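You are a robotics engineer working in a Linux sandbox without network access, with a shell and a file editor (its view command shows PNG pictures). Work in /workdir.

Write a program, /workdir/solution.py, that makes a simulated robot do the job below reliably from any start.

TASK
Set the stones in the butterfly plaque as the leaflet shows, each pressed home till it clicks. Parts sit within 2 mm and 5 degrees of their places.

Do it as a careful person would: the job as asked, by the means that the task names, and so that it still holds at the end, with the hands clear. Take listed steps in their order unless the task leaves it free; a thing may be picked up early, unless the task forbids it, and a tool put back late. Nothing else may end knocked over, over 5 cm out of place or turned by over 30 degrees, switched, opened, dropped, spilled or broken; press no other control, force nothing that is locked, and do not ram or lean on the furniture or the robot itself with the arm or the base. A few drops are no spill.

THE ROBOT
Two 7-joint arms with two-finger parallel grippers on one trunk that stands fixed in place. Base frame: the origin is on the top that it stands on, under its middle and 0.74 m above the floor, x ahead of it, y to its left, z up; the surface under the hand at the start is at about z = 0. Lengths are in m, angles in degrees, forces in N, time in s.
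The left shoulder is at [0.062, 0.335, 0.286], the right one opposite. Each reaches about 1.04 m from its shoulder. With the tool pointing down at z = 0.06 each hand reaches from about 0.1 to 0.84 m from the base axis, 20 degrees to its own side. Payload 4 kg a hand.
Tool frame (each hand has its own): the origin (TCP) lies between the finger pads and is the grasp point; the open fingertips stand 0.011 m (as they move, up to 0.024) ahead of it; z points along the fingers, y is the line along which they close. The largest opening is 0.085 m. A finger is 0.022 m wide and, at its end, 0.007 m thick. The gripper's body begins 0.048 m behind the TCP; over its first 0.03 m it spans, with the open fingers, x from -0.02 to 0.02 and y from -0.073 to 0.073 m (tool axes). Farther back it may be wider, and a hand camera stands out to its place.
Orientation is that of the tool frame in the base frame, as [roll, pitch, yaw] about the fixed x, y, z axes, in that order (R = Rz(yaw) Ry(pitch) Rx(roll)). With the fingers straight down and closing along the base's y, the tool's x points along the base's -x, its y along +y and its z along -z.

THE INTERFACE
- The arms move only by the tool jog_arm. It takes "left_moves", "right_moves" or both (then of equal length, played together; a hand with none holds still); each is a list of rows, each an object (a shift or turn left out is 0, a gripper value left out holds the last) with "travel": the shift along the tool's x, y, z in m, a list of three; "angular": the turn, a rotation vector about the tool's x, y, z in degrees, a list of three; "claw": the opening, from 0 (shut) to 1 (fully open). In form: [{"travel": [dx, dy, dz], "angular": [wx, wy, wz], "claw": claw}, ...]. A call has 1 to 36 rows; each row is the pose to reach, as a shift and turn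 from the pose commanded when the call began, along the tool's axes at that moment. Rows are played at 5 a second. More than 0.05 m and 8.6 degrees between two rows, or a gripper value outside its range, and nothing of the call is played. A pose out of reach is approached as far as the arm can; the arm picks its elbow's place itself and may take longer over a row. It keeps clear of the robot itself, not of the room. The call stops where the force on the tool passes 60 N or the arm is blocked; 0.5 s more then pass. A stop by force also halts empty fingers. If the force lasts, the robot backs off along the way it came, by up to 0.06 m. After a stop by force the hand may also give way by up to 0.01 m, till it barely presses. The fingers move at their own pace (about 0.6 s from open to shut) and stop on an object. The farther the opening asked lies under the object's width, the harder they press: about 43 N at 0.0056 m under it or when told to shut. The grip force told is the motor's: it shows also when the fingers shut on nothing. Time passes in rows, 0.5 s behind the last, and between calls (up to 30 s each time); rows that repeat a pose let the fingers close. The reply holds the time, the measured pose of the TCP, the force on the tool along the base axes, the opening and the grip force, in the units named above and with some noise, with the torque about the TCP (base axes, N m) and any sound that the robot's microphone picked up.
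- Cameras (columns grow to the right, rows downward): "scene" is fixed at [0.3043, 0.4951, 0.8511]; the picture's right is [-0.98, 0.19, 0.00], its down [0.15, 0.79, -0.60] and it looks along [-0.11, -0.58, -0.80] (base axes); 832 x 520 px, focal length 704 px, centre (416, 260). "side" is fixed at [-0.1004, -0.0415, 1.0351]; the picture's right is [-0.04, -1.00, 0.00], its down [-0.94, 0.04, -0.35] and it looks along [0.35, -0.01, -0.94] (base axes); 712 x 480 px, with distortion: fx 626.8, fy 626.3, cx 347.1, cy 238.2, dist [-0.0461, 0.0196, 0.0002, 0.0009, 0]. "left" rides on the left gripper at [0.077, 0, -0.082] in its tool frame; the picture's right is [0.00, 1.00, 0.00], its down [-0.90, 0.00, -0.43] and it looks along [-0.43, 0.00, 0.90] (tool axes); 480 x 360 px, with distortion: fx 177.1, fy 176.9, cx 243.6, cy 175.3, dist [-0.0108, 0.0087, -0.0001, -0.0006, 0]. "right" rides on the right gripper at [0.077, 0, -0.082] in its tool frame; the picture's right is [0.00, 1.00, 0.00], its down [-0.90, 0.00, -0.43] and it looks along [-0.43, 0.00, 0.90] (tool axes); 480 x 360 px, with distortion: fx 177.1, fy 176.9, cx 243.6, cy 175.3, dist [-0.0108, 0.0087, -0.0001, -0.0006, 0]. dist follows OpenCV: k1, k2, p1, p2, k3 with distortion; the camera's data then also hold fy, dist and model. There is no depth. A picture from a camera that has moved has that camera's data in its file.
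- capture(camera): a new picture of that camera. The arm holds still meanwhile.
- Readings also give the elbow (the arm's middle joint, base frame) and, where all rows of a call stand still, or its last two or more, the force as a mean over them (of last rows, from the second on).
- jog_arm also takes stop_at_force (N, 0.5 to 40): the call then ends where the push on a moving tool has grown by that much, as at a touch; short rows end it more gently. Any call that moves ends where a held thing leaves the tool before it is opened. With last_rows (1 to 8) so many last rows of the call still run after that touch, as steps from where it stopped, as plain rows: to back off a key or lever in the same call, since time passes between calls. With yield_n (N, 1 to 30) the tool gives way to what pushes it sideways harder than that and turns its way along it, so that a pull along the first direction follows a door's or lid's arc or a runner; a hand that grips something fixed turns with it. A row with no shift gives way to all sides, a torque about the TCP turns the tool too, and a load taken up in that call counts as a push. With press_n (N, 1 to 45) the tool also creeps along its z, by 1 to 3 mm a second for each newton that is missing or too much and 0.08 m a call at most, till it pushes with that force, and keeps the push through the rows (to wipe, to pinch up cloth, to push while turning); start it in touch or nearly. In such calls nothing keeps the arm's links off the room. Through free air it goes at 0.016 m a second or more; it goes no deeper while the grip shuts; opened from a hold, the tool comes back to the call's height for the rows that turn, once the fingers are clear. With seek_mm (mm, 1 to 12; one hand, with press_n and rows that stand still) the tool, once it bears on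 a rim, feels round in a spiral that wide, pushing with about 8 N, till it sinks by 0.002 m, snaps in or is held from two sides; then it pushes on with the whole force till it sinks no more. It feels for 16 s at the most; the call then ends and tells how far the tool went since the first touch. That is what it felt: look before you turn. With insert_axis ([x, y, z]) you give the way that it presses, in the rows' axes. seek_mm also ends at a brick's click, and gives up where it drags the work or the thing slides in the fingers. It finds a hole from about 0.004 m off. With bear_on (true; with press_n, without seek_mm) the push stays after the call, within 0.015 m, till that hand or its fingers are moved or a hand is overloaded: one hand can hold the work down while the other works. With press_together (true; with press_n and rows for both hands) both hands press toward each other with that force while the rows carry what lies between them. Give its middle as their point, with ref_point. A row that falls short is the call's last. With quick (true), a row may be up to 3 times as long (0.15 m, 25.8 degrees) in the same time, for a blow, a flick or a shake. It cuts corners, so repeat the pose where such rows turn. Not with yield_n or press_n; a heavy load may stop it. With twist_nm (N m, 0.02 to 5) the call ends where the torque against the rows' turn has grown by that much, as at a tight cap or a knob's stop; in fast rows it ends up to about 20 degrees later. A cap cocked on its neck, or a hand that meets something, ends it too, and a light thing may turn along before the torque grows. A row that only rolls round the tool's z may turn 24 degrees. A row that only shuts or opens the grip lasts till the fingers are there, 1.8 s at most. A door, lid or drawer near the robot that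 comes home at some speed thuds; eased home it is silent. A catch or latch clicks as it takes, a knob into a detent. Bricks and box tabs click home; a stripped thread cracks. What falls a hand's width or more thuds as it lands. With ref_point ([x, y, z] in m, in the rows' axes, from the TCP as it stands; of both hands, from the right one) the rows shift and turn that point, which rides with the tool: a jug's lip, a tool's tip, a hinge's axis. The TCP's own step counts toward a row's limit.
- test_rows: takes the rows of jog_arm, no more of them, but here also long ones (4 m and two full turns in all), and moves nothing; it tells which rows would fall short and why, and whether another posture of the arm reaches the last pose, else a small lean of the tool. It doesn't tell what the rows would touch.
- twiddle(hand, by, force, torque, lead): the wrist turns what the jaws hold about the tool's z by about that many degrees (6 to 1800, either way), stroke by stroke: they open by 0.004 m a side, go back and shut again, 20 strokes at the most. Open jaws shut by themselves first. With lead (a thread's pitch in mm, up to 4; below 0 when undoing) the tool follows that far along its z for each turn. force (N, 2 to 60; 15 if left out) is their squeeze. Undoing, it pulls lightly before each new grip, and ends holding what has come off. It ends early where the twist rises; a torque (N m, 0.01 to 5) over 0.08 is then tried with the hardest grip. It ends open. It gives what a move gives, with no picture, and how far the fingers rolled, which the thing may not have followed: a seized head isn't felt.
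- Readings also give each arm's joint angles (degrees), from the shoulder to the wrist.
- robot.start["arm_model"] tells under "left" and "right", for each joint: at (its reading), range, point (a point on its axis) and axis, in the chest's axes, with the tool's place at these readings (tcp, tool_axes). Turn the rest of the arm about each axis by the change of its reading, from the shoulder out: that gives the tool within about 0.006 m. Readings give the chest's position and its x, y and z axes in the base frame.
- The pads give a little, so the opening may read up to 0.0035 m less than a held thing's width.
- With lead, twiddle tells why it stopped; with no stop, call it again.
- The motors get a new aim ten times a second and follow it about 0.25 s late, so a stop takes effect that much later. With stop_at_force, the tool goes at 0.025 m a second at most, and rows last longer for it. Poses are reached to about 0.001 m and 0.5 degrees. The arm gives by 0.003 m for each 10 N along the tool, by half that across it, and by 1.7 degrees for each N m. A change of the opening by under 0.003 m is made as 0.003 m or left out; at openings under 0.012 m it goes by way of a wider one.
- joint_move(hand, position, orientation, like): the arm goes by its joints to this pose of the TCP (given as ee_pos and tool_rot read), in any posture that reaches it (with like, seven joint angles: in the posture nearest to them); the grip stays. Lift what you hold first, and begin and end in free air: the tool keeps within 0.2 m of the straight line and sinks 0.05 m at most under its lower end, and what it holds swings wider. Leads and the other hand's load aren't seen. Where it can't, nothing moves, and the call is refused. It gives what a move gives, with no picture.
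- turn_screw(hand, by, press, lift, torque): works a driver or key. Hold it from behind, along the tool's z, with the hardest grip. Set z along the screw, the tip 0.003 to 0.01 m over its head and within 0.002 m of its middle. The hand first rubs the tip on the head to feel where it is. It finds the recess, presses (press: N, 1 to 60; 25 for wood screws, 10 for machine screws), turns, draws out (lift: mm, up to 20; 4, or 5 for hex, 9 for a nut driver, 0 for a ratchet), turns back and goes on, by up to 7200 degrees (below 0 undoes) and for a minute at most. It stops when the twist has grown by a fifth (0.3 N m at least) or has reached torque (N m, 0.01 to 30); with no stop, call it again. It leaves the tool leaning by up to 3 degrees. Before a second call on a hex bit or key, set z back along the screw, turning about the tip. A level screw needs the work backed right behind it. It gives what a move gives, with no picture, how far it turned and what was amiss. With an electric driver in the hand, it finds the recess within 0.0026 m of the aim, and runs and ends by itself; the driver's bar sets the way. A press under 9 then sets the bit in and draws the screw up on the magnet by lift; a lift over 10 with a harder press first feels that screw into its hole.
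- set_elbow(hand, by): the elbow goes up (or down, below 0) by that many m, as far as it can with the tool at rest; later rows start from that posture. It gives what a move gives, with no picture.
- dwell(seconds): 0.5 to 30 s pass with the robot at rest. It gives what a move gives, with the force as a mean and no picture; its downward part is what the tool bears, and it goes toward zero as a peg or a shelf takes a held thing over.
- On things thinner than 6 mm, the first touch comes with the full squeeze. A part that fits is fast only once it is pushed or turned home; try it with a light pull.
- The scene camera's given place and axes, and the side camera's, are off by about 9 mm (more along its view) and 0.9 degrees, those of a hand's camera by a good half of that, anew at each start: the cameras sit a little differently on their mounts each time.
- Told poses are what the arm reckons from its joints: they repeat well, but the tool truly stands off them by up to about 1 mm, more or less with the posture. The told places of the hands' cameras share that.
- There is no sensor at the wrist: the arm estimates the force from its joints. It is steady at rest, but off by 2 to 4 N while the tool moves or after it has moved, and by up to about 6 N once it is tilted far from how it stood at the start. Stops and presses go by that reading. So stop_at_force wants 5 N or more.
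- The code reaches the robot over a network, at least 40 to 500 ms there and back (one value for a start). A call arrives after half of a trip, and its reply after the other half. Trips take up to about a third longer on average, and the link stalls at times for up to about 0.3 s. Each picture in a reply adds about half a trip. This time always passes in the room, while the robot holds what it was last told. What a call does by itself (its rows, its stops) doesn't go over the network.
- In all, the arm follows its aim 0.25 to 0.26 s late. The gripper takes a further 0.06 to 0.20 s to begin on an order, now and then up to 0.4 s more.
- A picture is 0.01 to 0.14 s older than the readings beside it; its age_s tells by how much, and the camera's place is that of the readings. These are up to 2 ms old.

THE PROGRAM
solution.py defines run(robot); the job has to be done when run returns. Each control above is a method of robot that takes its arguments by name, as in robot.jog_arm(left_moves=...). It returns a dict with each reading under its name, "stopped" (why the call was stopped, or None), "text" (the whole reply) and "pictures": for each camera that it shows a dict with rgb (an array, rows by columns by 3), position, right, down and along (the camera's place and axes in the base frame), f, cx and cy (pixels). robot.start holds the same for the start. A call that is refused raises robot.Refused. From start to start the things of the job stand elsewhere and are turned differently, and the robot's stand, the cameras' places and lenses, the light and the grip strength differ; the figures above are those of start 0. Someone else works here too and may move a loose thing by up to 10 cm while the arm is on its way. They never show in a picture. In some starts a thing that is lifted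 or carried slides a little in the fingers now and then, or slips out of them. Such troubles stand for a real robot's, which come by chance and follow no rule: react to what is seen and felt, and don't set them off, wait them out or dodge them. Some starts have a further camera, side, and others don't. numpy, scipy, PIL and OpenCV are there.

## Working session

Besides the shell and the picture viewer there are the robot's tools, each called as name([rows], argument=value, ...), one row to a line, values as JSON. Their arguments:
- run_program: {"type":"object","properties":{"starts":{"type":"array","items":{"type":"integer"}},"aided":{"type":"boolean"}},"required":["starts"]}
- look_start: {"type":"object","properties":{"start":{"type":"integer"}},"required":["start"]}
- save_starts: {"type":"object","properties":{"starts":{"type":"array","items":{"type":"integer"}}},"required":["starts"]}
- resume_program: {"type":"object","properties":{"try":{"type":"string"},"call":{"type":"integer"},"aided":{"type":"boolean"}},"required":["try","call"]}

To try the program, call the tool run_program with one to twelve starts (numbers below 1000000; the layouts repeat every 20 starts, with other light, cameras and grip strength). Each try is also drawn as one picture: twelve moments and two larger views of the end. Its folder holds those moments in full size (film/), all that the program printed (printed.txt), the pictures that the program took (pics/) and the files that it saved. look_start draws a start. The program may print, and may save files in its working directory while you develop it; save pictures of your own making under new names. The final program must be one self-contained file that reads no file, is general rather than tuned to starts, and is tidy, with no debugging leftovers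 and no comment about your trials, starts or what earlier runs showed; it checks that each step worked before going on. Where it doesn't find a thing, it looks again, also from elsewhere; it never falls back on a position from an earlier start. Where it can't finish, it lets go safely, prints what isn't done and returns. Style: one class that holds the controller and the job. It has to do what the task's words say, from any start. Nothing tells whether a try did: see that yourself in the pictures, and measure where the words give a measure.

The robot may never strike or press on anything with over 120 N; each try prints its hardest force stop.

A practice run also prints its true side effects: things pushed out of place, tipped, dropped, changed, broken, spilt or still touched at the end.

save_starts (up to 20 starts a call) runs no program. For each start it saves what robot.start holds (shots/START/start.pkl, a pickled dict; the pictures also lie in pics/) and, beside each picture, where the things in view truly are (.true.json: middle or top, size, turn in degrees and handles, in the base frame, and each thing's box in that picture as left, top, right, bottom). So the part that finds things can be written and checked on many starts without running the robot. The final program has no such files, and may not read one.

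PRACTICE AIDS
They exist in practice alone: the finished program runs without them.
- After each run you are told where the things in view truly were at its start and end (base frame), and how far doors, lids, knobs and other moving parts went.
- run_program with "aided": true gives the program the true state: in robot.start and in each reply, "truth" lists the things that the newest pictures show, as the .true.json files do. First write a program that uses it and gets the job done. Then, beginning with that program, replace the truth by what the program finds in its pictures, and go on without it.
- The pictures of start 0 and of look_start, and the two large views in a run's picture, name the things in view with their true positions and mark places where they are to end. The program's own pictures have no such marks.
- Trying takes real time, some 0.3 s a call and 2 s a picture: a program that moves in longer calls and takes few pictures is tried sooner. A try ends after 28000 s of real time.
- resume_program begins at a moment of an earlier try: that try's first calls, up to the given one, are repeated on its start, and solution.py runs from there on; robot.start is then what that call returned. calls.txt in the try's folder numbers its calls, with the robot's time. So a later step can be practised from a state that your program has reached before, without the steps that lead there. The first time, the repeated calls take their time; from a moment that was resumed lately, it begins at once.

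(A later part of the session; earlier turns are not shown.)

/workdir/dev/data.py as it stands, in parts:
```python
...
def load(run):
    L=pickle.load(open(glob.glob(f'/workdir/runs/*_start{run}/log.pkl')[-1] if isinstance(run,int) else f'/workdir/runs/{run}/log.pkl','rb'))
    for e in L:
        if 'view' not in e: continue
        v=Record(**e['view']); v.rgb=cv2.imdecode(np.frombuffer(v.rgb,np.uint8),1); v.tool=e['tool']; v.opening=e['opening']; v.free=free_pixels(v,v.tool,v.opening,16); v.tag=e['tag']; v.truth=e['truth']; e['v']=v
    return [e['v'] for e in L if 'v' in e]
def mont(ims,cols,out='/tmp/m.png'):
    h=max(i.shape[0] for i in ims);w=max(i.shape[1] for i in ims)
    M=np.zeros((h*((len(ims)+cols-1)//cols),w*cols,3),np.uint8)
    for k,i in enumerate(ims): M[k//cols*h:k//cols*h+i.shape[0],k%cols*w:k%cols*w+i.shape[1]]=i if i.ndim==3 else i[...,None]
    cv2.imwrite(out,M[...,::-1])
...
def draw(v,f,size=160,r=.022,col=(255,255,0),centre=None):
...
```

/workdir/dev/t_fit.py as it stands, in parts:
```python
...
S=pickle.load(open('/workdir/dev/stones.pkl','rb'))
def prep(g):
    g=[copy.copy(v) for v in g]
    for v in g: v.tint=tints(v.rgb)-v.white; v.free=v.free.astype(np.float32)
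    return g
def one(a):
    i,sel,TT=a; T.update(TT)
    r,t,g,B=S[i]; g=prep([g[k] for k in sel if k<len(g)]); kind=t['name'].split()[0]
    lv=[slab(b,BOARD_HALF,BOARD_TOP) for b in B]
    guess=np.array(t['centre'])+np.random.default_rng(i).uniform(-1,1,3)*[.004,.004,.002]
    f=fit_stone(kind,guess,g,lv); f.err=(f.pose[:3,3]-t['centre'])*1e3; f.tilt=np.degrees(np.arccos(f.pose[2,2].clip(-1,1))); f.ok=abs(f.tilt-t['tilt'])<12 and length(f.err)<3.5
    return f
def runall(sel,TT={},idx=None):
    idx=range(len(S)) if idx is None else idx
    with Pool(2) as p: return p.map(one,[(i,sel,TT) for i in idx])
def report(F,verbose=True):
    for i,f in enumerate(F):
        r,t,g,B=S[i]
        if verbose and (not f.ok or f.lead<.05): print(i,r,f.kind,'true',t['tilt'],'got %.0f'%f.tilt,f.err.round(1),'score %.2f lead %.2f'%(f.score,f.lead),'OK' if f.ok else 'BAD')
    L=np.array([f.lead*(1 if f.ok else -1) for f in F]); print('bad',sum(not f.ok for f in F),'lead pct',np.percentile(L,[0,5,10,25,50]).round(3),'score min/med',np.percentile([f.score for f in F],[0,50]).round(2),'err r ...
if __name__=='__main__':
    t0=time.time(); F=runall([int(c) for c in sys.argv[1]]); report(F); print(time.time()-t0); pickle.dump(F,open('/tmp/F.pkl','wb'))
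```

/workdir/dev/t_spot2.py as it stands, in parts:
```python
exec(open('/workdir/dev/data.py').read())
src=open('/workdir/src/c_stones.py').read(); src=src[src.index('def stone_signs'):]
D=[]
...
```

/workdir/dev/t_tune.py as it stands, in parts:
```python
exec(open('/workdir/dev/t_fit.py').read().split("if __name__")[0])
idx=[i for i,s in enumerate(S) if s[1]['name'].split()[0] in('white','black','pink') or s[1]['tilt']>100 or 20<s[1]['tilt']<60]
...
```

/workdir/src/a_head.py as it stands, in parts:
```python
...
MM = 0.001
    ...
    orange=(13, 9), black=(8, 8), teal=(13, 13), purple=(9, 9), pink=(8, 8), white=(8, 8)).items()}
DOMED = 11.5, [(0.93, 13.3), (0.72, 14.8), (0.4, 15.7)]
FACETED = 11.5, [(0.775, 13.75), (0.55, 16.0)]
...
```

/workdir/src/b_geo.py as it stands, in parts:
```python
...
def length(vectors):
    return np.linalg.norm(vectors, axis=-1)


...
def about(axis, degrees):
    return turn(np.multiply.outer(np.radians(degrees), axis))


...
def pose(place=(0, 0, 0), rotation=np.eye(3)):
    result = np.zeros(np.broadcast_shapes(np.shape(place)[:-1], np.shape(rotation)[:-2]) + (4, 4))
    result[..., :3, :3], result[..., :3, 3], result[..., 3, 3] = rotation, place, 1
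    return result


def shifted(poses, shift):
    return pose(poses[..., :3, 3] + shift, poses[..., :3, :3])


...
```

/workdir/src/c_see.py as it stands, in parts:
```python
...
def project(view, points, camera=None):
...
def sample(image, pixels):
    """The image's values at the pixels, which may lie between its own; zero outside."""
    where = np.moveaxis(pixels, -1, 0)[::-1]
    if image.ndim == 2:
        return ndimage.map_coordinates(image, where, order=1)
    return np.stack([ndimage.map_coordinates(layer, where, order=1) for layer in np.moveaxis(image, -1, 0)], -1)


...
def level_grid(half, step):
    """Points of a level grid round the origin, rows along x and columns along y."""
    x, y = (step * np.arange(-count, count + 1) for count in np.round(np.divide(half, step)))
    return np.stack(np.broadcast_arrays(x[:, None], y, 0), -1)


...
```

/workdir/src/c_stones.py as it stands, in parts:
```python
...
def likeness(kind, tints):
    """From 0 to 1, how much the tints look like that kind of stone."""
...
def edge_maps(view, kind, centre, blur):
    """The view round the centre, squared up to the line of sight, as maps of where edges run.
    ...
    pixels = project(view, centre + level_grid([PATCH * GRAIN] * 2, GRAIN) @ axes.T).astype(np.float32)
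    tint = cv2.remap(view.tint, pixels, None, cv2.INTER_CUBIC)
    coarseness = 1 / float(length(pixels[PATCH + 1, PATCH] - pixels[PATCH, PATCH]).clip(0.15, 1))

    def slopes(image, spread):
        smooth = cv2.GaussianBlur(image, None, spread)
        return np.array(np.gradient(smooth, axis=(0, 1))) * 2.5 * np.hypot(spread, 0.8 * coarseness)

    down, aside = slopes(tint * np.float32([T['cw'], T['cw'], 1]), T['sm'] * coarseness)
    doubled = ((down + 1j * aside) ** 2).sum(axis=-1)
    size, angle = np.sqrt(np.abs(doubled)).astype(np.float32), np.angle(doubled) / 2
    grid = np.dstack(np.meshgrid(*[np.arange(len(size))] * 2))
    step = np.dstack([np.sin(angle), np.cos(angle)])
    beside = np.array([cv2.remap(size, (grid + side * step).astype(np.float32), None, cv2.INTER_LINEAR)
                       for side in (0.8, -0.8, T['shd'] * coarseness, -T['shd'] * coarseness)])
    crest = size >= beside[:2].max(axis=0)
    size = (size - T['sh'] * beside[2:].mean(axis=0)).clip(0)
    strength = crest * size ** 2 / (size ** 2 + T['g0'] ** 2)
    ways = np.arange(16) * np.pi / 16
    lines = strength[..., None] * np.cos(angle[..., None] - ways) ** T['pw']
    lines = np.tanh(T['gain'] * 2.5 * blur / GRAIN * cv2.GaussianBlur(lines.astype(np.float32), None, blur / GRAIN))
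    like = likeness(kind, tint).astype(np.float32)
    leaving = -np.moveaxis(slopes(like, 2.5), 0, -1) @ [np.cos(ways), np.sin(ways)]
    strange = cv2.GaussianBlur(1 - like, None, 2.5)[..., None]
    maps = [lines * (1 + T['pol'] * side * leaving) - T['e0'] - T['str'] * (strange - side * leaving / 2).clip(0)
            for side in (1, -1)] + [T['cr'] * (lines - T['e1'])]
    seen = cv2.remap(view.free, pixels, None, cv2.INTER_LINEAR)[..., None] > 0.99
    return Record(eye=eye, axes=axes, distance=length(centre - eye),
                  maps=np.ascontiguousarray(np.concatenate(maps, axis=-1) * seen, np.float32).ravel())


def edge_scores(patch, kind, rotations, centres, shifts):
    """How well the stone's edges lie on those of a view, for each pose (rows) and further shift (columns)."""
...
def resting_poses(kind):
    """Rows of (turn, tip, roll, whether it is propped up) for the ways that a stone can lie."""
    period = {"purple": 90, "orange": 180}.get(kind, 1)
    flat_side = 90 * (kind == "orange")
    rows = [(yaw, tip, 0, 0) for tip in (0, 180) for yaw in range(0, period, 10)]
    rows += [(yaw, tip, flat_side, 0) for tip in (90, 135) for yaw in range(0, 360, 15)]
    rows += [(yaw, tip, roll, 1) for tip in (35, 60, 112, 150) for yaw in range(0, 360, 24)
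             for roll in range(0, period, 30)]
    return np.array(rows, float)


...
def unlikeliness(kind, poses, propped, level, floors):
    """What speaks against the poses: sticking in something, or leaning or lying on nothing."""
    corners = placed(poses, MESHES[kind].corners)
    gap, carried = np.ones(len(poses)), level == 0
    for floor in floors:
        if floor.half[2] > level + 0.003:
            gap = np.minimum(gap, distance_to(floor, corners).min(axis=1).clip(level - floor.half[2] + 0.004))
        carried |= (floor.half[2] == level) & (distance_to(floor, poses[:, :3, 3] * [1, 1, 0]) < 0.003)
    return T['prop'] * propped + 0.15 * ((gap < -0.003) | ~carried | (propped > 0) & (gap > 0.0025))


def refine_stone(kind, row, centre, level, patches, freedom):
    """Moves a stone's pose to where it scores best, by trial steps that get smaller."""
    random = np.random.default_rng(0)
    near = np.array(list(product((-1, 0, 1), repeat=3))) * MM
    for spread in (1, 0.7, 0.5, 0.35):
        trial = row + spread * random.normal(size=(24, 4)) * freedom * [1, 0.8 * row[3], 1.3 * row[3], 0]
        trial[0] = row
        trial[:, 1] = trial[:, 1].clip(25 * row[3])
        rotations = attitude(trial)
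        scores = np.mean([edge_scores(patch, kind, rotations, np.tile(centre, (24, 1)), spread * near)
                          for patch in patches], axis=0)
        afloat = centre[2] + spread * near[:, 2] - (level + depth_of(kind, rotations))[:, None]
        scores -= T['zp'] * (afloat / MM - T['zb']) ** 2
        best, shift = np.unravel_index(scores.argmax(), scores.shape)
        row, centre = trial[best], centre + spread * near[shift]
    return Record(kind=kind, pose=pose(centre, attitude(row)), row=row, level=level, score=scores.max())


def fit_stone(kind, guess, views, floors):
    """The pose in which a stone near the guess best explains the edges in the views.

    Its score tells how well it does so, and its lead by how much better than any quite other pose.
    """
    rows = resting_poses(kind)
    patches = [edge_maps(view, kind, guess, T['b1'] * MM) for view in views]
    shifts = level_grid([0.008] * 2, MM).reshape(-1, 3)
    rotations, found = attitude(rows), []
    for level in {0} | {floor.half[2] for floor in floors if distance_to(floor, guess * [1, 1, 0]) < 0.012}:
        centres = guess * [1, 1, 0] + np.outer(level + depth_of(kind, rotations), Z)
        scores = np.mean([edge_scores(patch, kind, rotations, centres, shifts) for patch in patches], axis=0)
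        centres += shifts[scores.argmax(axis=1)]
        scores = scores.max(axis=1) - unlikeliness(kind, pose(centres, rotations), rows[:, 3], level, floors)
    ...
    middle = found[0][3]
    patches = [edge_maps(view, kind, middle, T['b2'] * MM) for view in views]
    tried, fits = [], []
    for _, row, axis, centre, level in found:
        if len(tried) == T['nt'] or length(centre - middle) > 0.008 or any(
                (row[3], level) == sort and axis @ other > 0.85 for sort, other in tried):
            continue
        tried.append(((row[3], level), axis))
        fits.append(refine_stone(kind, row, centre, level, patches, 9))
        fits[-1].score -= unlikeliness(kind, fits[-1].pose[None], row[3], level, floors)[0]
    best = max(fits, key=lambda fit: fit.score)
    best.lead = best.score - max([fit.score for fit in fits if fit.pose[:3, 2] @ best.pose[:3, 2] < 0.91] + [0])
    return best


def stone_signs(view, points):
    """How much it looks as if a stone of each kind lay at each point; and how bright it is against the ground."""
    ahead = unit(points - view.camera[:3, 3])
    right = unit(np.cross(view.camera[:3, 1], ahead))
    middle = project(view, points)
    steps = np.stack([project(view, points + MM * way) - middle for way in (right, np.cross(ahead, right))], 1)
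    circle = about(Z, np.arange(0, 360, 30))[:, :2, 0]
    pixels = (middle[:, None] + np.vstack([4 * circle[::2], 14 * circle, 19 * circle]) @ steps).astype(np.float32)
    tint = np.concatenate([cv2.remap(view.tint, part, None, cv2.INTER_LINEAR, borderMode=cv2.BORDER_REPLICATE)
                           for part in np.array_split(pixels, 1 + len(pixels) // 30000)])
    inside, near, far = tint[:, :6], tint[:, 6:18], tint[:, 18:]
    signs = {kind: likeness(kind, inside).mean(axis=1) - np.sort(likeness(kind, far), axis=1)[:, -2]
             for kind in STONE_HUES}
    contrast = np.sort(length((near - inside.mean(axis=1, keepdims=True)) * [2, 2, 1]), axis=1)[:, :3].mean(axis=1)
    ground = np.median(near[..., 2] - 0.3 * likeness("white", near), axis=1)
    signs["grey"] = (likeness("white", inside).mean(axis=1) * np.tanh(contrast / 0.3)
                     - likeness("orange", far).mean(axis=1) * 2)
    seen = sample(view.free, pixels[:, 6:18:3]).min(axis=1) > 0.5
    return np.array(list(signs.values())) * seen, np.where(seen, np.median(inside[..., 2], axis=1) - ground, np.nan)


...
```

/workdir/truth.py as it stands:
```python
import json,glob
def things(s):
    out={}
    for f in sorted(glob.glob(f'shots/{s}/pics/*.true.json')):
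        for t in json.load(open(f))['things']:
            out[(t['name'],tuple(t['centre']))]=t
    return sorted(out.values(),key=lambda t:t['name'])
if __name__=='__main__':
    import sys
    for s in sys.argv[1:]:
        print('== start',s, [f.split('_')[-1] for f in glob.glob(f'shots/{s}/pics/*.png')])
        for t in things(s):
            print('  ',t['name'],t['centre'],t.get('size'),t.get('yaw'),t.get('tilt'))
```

View /workdir/start0/pics/000_scene.png

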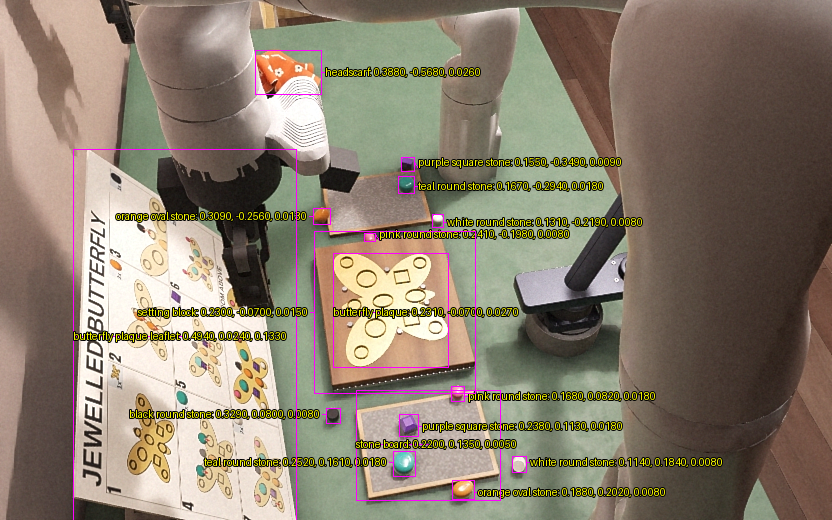

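```bash
cd /workdir && cat > /tmp/o.py <<'E'
import sys; sys.path.insert(0,'/workdir')
from truth import things
import numpy as np, collections
for s in range(20):
    T=things(s); b=[t for t in T if t['name']=='setting block'][0]['centre']
    o=[(t['name'],np.round(np.subtract(t['centre'],[b[0],b[1],0]),2).tolist(),np.round(t.get('size',[0]),2).tolist()) for t in T if not any(k in t['name'] for k in('stone','plaque','setting'))]
    st=[t for t in T if t['name'].endswith(' stone')]
    print(s,b[:2],o,len(st),' '.join('%s%d'%(t['name'][:2],t.get('tilt',0)) for t in st if t.get('tilt',0)>3))
E
python3 /tmp/o.py; cat dev/e5.py; tail -30 runs/007_start11/printed.txt | cut -c1-260
```

```text
0 [0.23, -0.07] [('headscarf', [0.16, -0.5, 0.03], [0])] 11 bl180 or37 pi90 pu90 wh135
1 [0.33, -0.12] [('headscarf', [0.16, -0.5, 0.03], [0])] 11 bl90 or135 te34
2 [0.33, -0.07] [('headscarf', [0.16, -0.5, 0.03], [0])] 11 bl180 or180 te37 wh134 wh90
3 [0.23, 0.03] [] 11 or180 te29
4 [0.33, 0.03] [] 11 bl180 or180 pi90 pu90 te36 wh180
5 [0.28, -0.07] [] 11 or90
6 [0.33, 0.03] [] 11 or90 pi90 te36 wh90 wh90
7 [0.33, -0.07] [] 11 bl90 or35 pi180 pi90 pu90 te34
8 [0.23, 0.03] [] 11 or90 or90 pu90 te30 wh90
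9 [0.33, -0.02] [] 11 bl180 or180 te36 te180 wh90
10 [0.33, -0.07] [] 11 bl90 or180 pi134 wh90
11 [0.28, 0.03] [] 11 pu36
12 [0.28, 0.03] [] 11 or90 wh90 wh90
13 [0.33, -0.07] [] 11 bl90 pi90 pu90 te36 wh90
14 [0.33, -0.02] [] 11 pi90 pu43 wh90
15 [0.28, 0.08] [] 11 pi90 pu35 te36 wh90 wh90
16 [0.23, -0.02] [] 11 pi180 pi90 wh90
17 [0.33, 0.08] [] 11 or39 wh180
def run(robot):
    b=B(robot); K=Kin(robot.start,'left'); h='left'
    def jm(q):
        t=b.last['clock']; t0=time.time(); q0=np.array(b.last[h+'_joint angles']); p,R,_,_=K.fk(np.radians(q))
        b.last=robot.joint_move(hand=h,position=list(p),orientation=list(Rot.from_matrix(R).as_euler('xyz',degrees=True)),like=q)
        print('jm',np.abs(q-q0).round(),'dt %.1f real %.1f'%(b.last['clock']-t,time.time()-t0),(b.last[h+'_joint angles']-np.array(q)).round(1))
    def pred(p,R):
        q=np.radians(b.last[h+'_joint angles']); p0,R0=b.pose(h); w=Rot.from_matrix(R0.T@R).as_rotvec()
        for s in np.linspace(0,1,30)[1:]:
            for k in range(2):
                a,Ra,P,A=K.fk(q); e=np.r_[p0+(p-p0)*s-a,Rot.from_matrix(R0@Rot.from_rotvec(w*s).as_matrix()@Ra.T).as_rotvec()]
                q=q+np.linalg.pinv(np.r_[np.cross(A,a-P).T,A.T])@e
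        b.go(h,p,R); print('  pred-act',(np.degrees(q)-b.last[h+'_joint angles']).round(1),b.last[h+'_joint angles'])
    b.go(h,b.pose(h)[0]+[-0.03,0,0.06],down())
    jm([20,10,0,100,0,70,120]); jm([20,10,0,100,0,70,-60]); jm([20,10,0,100,0,70,-40]); jm([45,20,0,100,0,60,-40]); jm([45,20,0,100,60,60,-40]);jm([45,20,0,100,0,60,0])
    pred(np.array([0.28,0,0.15]),down(100)); pred(np.array([0.28,0,0.15]),down(0)); pred(np.array([0.25,-0.1,0.12]),down(90,45)); pred(np.array([0.25,-0.1,0.12]),down(90,-30));pred(np.array([0.3,0.1,0.12]),down(200))
===== (0.229, -0.17) (3, 0) tip
left go [ 0.229 -0.17   0.09 ] err [ 1.  -0.7 -0.4] [ 0.1 -0.1 -0. ] stop None F [-1.0, -0.2, -0.7] open 0.0284 0.0 clock 165.3 pics []
left go [ 0.229 -0.17   0.06 ] err [-0.1 -0.1  0.2] [ 0.1 -0.1 -0. ] stop None F [-0.9, -0.2, 0.1] open 0.0284 0.0 clock 166.4 pics []
left go [ 0.229  -0.17    0.0395] err [-0.1  0.2 -0.4] [ 0.1 -0.1 -0. ] stop None F [-1.7, -1.3, 0.5] open 0.0284 0.1 clock 167.7 pics []
grip [0.2289, -0.1699, 0.0389] [-1.8, -1.2, 0.6] 0.0159 46.5 None ['stops so far: 1, the hardest at 60 N']
left go [ 0.229 -0.17   0.09 ] err [0.  0.8 0.7] [-0.2  0.3 -0. ] stop None F [-1.1, -1.5, 0.3] open 0.0159 46.6 clock 170.2 pics []
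left go [ 0.2301 -0.026   0.09  ] err [-0.5 -0.4  0.4] [ 0.  -0.1  0. ] stop None F [-0.2, -0.7, -1.2] open 0.0159 46.9 clock 172.1 pics []
left go [ 0.2301 -0.026   0.063 ] err [ 0.3 -0.1 -1.2] [-0.1 -0.1  0. ] stop None F [-0.2, -3.2, 0.9] open 0.0159 46.5 clock 173.2 pics []
left go [ 0.2301 -0.026   0.063 ] err [ 0.1 -0.1  0.4] [-0.1 -0.1  0. ] stop None F [-1.0, -2.5, -0.7] open 0.0159 46.8 clock 174.2 pics []
touch [0.23, -0.026, 0.0592] [-0.1, -1.2, 0.5] 0.0159 46.9 stopped in row 7 (le ['stops so far: 1, the hardest at 60 N']
push [0.23, -0.0261, 0.0592] [-0.6, -0.2, 4.9] 0.0159 47.2 None ['stops so far: 1, the hardest at 60 N']
push [0.2299, -0.0261, 0.0592] [-1.1, 1.0, 9.5] 0.0159 46.9 None ['stops so far: 1, the hardest at 60 N']
push [0.2299, -0.0261, 0.0592] [-1.6, 2.1, 14.1] 0.0159 46.6 None ['stops so far: 1, the hardest at 60 N']
ease [0.23, -0.0261, 0.0592] [-0.5, -0.8, 0.3] 0.0159 46.8 None ['stops so far: 1, the hardest at 60 N']
open [0.23, -0.0261, 0.0591] [-0.3, -1.0, -0.3] 0.0232 0.0 None ['stops so far: 1, the hardest at 60 N']
left go [ 0.2301 -0.026   0.08  ] err [-0.   0.3 -0.1] [-0.1 -0.   0. ] stop None F [-0.8, -0.4, -0.6] open 0.0232 0.1 clock 184.1 pics []
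left go [ 0.2301 -0.026   0.075 ] err [-0.  -0.1  0. ] [-0. -0.  0.] stop None F [-1.0, -2.2, 0.8] open 0.0 34.4 clock 185.8 pics []
touch [0.23, -0.0263, 0.0683] [-1.7, -1.6, 1.3] 0.0 34.7 stopped in row 11 (l ['stops so far: 1, the hardest at 60 N']
push [0.23, -0.0263, 0.0682] [-2.1, -0.5, 5.1] 0.0 34.2 None ['stops so far: 1, the hardest at 60 N']
push [0.2301, -0.0263, 0.0681] [-2.6, 0.4, 9.9] 0.0 35.1 None ['stops so far: 1, the hardest at 60 N']
push [0.2301, -0.0263, 0.068] [-3.3, 1.6, 14.5] 0.0 34.7 None ['stops so far: 1, the hardest at 60 N']
push [0.2302, -0.0263, 0.0678] [-3.5, 2.6, 19.1] 0.0 35.5 None ['stops so far: 1, the hardest at 60 N']
push [0.2302, -0.0264, 0.0678] [-3.9, 3.3, 21.6] 0.0 34.9 None ['stops so far: 1, the hardest at 60 N']
push [0.2305, -0.0265, 0.0677] [-3.3, 3.6, 25.5] 0.0 33.9 None ['stops so far: 1, the hardest at 60 N']
push [0.2305, -0.0265, 0.0676] [-3.7, 4.7, 30.1] 0.0 34.6 None ['stops so far: 1, the hardest at 60 N']
push [0.2306, -0.0266, 0.0675] [-4.3, 5.8, 34.6] 0.0 35.0 None ['stops so far: 1, the hardest at 60 N']
push [0.2307, -0.0267, 0.0674] [-4.6, 6.9, 39.4] 0.0 34.5 None ['stops so far: 1, the hardest at 60 N']
push [0.2307, -0.0269, 0.0673] [-5.3, 7.7, 43.9] 0.0 34.0 None ['stops so far: 1, the hardest at 60 N']
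push [0.2309, -0.0274, 0.0672] [-5.1, 8.8, 48.7] 0.0 34.5 None ['stops so far: 1, the hardest at 60 N']
left go [ 0.2301 -0.026   0.1   ] err [ -0.9   1.3 -20.7] [ 0.3  0.1 -0.1] stop None F [-1.1, -1.4, 0.4] open 0.0 34.7 clock 203.6 pics []Traceback (most recent call last):
  File "/tmp/o.py", line 5, in <module>
    T=things(s); b=[t for t in T if t['name']=='setting block'][0]['centre']
                   ~~~~~~~~~~~~~~~~~~~~~~~~~~~~~~~~~~~~~~~~~~~~^^^
IndexError: list index out of range
```

```bash
cd /workdir && export OMP_NUM_THREADS=1 OPENBLAS_NUM_THREADS=1 && python3 - <<'E'
import re
p='src/c_stones.py'; s=open(p).read()
rep=[("""    return T['prop'] * propped + 0.15 * ((gap < -0.003) | ~carried | (propped > 0) & (gap > 0.0025))
""","""    return (propped * np.where(poses[:, 2, 2] < 0.5, 0.13, 0.03)
            + 0.15 * ((gap < -0.003) | ~carried | (propped > 0) & (gap > 0.0025)))
"""),
("def refine_stone(kind, row, centre, level, patches, freedom):","def refine_stone(kind, row, centre, level, patches):"),
("""        trial = row + spread * random.normal(size=(24, 4)) * freedom * [1, 0.8 * row[3], 1.3 * row[3], 0]
""","""        trial = row + spread * random.normal(size=(24, 4)) * [9, 7 * row[3], 12 * row[3] * (kind in SYMMETRY), 0]
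"""),
("""    period = {"purple": 90, "orange": 180}.get(kind, 1)
""","""    period = SYMMETRY.get(kind, 1)
"""),
("        scores -= T['zp'] * (afloat / MM - T['zb']) ** 2","        scores -= 0.03 * (afloat / MM) ** 2"),
("def fit_stone(kind, guess, views, floors):","def fit_stone(kind, guess, views, floors, expected=None):"),
("""    Its score tells how well it does so, and its lead by how much better than any quite other pose.
""","""    Its score tells how well it does so, and its lead by how much better than any quite other pose.
    An expected tilt is favoured a little.
"""),
("refine_stone(kind, row, centre, level, patches, 9))","refine_stone(kind, row, centre, level, patches))"),
("""floors)[0]
    best = max""","""floors)[0]
        fits[-1].score += 0.05 * (expected is not None and abs(row[1] - expected) < 20)
    best = max"""),
("T['b1']","0.7"),("T['b2']","0.45"),("T['nt']","8"),
("tint * np.float32([T['cw'], T['cw'], 1]), T['sm'] * coarseness","tint, 0.7 * coarseness"),
("T['shd'] * coarseness, -T['shd'] * coarseness","2.2 * coarseness, -2.2 * coarseness"),
("T['sh'] * beside","beside"),("T['g0']","0.06"),("T['pw']","14"),("T['gain'] * 2.5 * blur","4 * blur"),
("""    strange = cv2.GaussianBlur(1 - like, None, 2.5)[..., None]
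    maps = [lines * (1 + T['pol'] * side * leaving) - T['e0'] - T['str'] * (strange - side * leaving / 2).clip(0)
            for side in (1, -1)] + [T['cr'] * (lines - T['e1'])]
""","""    maps = [lines * (1 + 0.2 * side * leaving) - 0.2 for side in (1, -1)] + [0.7 * (lines - 0.3)]
"""),
("""def stone_signs(view, points):""",'''def locate(stone, view, shifts, twists=(0,)):
    """The stone's pose, moved by the shift and the twist about its axis that suit the view best; and its score."""
    centre, rotations = stone.pose[:3, 3], stone.pose[:3, :3] @ about(Z, twists)
    patch = edge_maps(view, stone.kind, centre, 0.45 * MM)
    scores = edge_scores(patch, stone.kind, rotations, np.tile(centre, (len(twists), 1)), shifts)
    scores -= 0.01 * length(shifts) / MM + 0.002 * np.abs(twists)[:, None]
    twist, shift = np.unravel_index(scores.argmax(), scores.shape)
    return pose(centre + shifts[shift], rotations[twist]), scores.max()


def shade_of(stone, views):
    """How light a colourless stone is, with some regard to the light on the ground round it."""
    centre, circle, shades = stone.pose[:3, 3], about(Z, np.arange(0, 360, 15))[..., 0], []
    for view in views:
        face = project(view, centre + 0.003 * Z + level_grid([0.004] * 2, MM).reshape(-1, 3))
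        ring = project(view, centre + np.vstack([0.018 * circle, 0.026 * circle]))
        ground = sample(view.tint, ring[sample(view.free, ring) > 0.9])
        if len(ground) > 12 and sample(view.free, face).min() > 0.9:
            shades.append(np.percentile(sample(view.tint[..., 2], face), 25)
                          - 0.5 * np.median(ground[:, 2] - 0.3 * likeness("white", ground)))
    return np.median(shades) if shades else 0.0


def stone_signs(view, points):'''),
]
for a,b in rep:
    assert a in s,a; s=s.replace(a,b)
open(p,'w').write(s)
p='src/a_head.py'; s=open(p).read()
s=re.sub(r"T = dict\(.*\n","",s)
s=s.replace("DOMED = 11.5,","SYMMETRY = dict(orange=180, purple=90)\nDOMED = 11.5,")
open(p,'w').write(s)
p='dev/t_fit.py'; s=open(p).read()
s=s.replace("; T.update(TT)","")
open(p,'w').write(s)
E
grep -n "T\[" src/*.py; cat > /tmp/t1.py <<'E'
exec(open('/workdir/dev/t_fit.py').read().split("if __name__")[0])
F=runall([0,1,2,3]); report(F); pickle.dump(F,open('/tmp/F.pkl','wb'))
for k in('orange','purple'):
    print(k,[round((f.row[0]-S[i][1]['yaw']+45)%90-45,1) for i,f in enumerate(F) if f.kind==k and f.tilt<5])
for k in('black','white'):
    print(k,np.sort([shade_of(f,prep(S[i][2][:4])) for i,f in enumerate(F) if f.kind==k]).round(2))
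# single-view locate
E_=[];Sc=[]
for i,f in enumerate(F):
    g=prep(S[i][2]); c=np.array(S[i][1]['centre'])
    for v in g[4:6]:
        p,s=locate(f,v,level_grid([.003]*2,.00033).reshape(-1,3)); o=Record(kind=f.kind,pose=shifted(f.pose,[.03,.01,0])); Sc.append((s,locate(o,v,level_grid([.003]*2,.00033).reshape(-1,3))[1])); E_.append((p[:3,3]-f.pose[:3,3])*1e3)
print('locate',np.percentile(Sc,[0,2,5,10,50,90,98],axis=0).T,np.percentile(length(np.array(E_)),[50,90,98]))
E
time python3 /tmp/t1.py
```

```text
src/e_look.py:11:        self.drift[hand] = told[:3, 3] - placed(reading, CAMERA_MOUNT[None])[0]
5 20 black true 180 got 0 [-0.6  0.5  1.4] score 0.38 lead 0.01 BAD
16 21 black true 90 got 90 [-0.6  0.4 -0.3] score 0.27 lead 0.04 OK
21 21 white true 0 got 0 [ 1.4 -0.5  0.5] score 0.37 lead 0.04 OK
51 24 white true 0 got 0 [0.5 0.5 1. ] score 0.51 lead 0.05 OK
83 27 orange true 35 got 26 [-0.5  0.2  0.8] score 0.45 lead 0.02 OK
bad 1 lead pct [-0.01  0.07  0.09  0.17  0.23] score min/med [0.27 0.61] err rms [0.81 0.81 0.42]
orange [np.float64(-0.2), np.float64(-3.4), np.float64(-11.7), np.float64(-0.3), np.float64(0.9), np.float64(0.6), np.float64(-1.3), np.float64(2.1), np.float64(-1.8)]
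purple [np.float64(0.6), np.float64(0.5), np.float64(0.3), np.float64(-1.3), np.float64(0.8), np.float64(0.0), np.float64(-0.2), np.float64(0.2), np.float64(-0.4), np.float64(0.1), np.float64(0.0), np.float64(0.4), np.float64(-0.0), np.float64(0.2), np.float64(-0.9), np.float64(-0.8)]
black [-1.05 -1.   -0.98 -0.94 -0.88 -0.82 -0.81 -0.72 -0.63 -0.46]
white [0.19 0.29 0.35 0.38 0.39 0.39 0.4  0.44 0.45 0.45 0.48 0.48 0.51 0.51 0.52 0.54 0.56 0.58 0.6  0.62]
locate [[ 0.12  0.21  0.29  0.38  0.61  0.88  1.11]
 [-0.48 -0.43 -0.39 -0.3  -0.16 -0.04  0.03]] [0.47 1.34 2.68]
real	1m7.251s
user	1m39.756s
sys	0m6.022s
```

```bash
cd /workdir && export OMP_NUM_THREADS=1 OPENBLAS_NUM_THREADS=1 && cat > /tmp/t2.py <<'E'
exec(open('/workdir/dev/t_fit.py').read().split("if __name__")[0])
F=pickle.load(open('/tmp/F.pkl','rb')); ims=[]
for i,f in enumerate(F):
    if f.kind=='orange' and f.tilt<5:
        g=prep(S[i][2]); y=S[i][1]['yaw']; e=(f.row[0]-y+90)%180-90
        # score profile over yaw, all views and 4 views
        P=[edge_maps(v,'orange',f.pose[:3,3],.00045) for v in g]; ys=np.arange(-20,21,1.); R=about(Z,y+ys); sh=level_grid([.001]*2,.00033).reshape(-1,3)
        sc=np.array([edge_scores(p,'orange',R,np.tile(f.pose[:3,3],(len(ys),1)),sh) for p in P])
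        print(i,S[i][0],'err %.1f'%e,'score %.2f'%f.score,'per view',ys[sc.max(2).argmax(1)],'4:',ys[sc[:4].mean(0).max(1).argmax()],'4 free:',ys[sc[:4].max(2).mean(0).argmax()],'6 free',ys[sc.max(2).mean(0).argmax()])
        if abs(e)>3: ims+=[draw(v,f) for v in g]
mont(ims,6)
E
python3 /tmp/t2.py
```

```text
0 20 err 89.8 score 0.43 per view [-15.  20. -20.  17. -20.  20.] 4: -15.0 4 free: -17.0 6 free -20.0
15 21 err 86.6 score 0.63 per view [ 12. -18.  14. -19. -20. -20.] 4: 20.0 4 free: 20.0 6 free -19.0
32 22 err 78.3 score 0.44 per view [-13.   8. -13.   7.  10.  -8.] 4: 20.0 4 free: 19.0 6 free 19.0
33 23 err 89.7 score 0.59 per view [-20.   8. -16. -16.  12.  -6.] 4: 14.0 4 free: -20.0 6 free -20.0
44 24 err -89.1 score 0.58 per view [ -8. -20.  17. -18. -15.  20.] 4: -20.0 4 free: -19.0 6 free -20.0
59 25 err -89.4 score 0.57 per view [-20.  20.  -5.  14.  14. -17.] 4: 10.0 4 free: 19.0 6 free -20.0
72 26 err 88.7 score 0.50 per view [ 13.  20.  19.   1. -20. -11.] 4: 16.0 4 free: 19.0 6 free -19.0
81 27 err -87.9 score 0.51 per view [  0. -20.  15. -20.  20.   4.] 4: -13.0 4 free: -20.0 6 free -9.0
102 29 err 88.2 score 0.48 per view [-15.  20. -17. -20.  16. -10.] 4: -7.0 4 free: -20.0 6 free -20.0
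```

View /tmp/m.png

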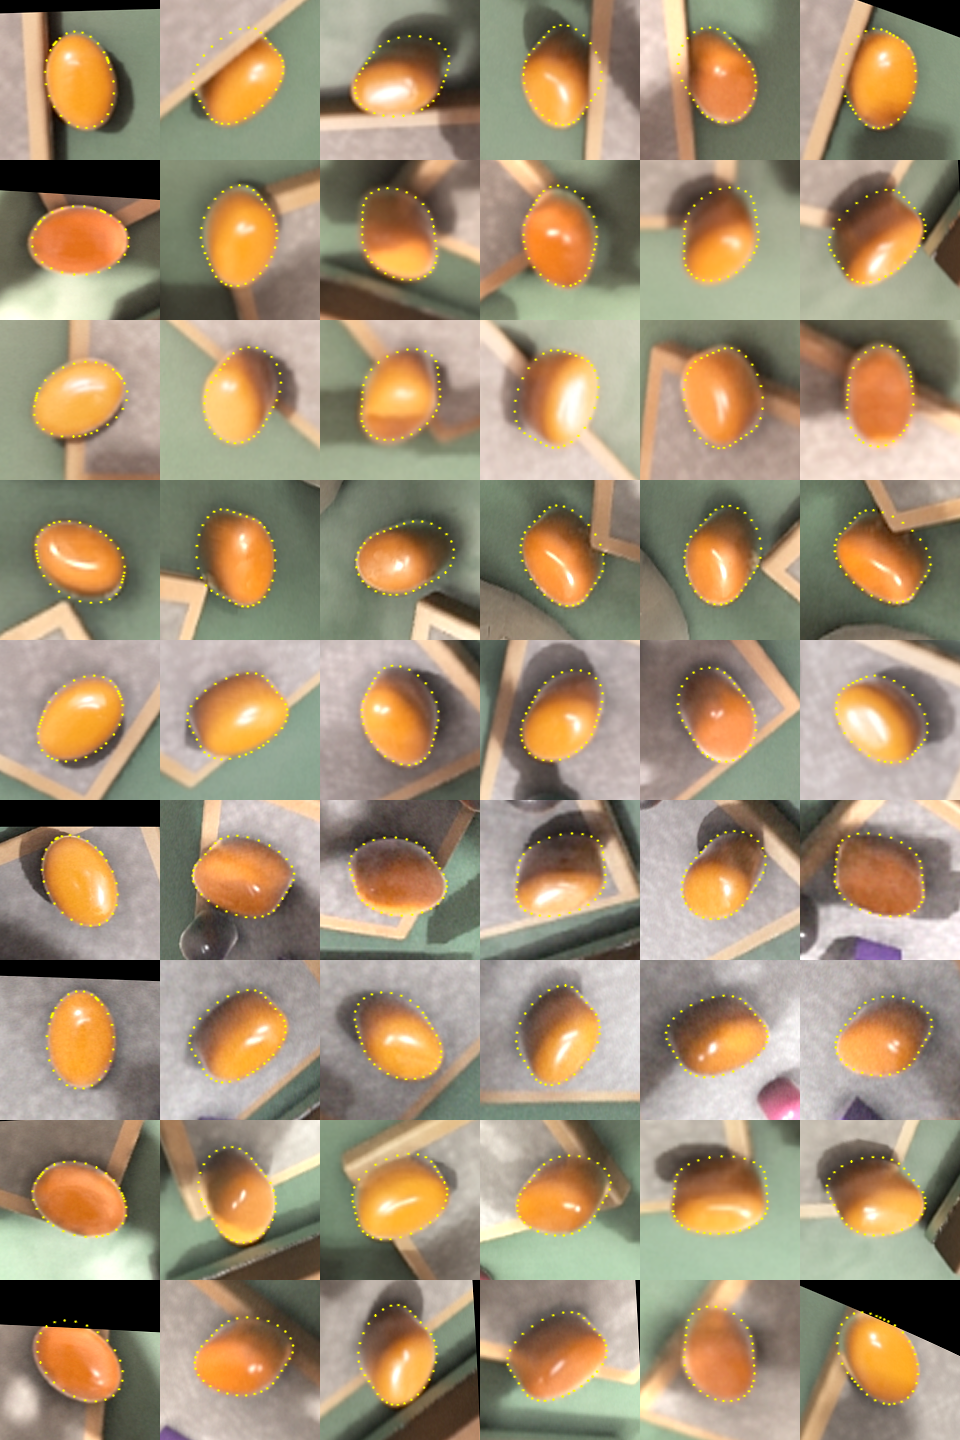

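```bash
cd /workdir && export OMP_NUM_THREADS=1 OPENBLAS_NUM_THREADS=1 && sed -i "s/y=S\[i\]\[1\]\['yaw'\]/y=S[i][1]['yaw']+90/; s/level_grid(\[.001\]\*2/level_grid([.0013]*2/" /tmp/t2.py && python3 /tmp/t2.py
```

```text
0 20 err -0.2 score 0.43 per view [ 4.  0. -3. -3.  1.  1.] 4: -1.0 4 free: 1.0 6 free 1.0
15 21 err -3.4 score 0.63 per view [-1. -3. -2.  2.  6. 18.] 4: -2.0 4 free: -3.0 6 free 0.0
32 22 err -11.7 score 0.44 per view [-13.  -5. -10.  13.   8.   2.] 4: -13.0 4 free: -8.0 6 free -6.0
33 23 err -0.3 score 0.59 per view [-2.  1.  3. -6.  0. -5.] 4: -2.0 4 free: -2.0 6 free -2.0
44 24 err 0.9 score 0.58 per view [ 8. -5. -2.  5.  3.  5.] 4: 1.0 4 free: 1.0 6 free 0.0
59 25 err 0.6 score 0.57 per view [ 3.  0. -5. 11. -3.  0.] 4: 0.0 4 free: 0.0 6 free 0.0
72 26 err -1.3 score 0.50 per view [  5. -11.  -7.   7.  -8.   7.] 4: -2.0 4 free: -6.0 6 free -6.0
81 27 err 2.1 score 0.51 per view [  0.   6.  10.   7. -17.  -5.] 4: 0.0 4 free: 3.0 6 free -1.0
102 29 err -1.8 score 0.48 per view [ 6.  7.  2. 11. -5.  6.] 4: -2.0 4 free: 7.0 6 free 6.0
```

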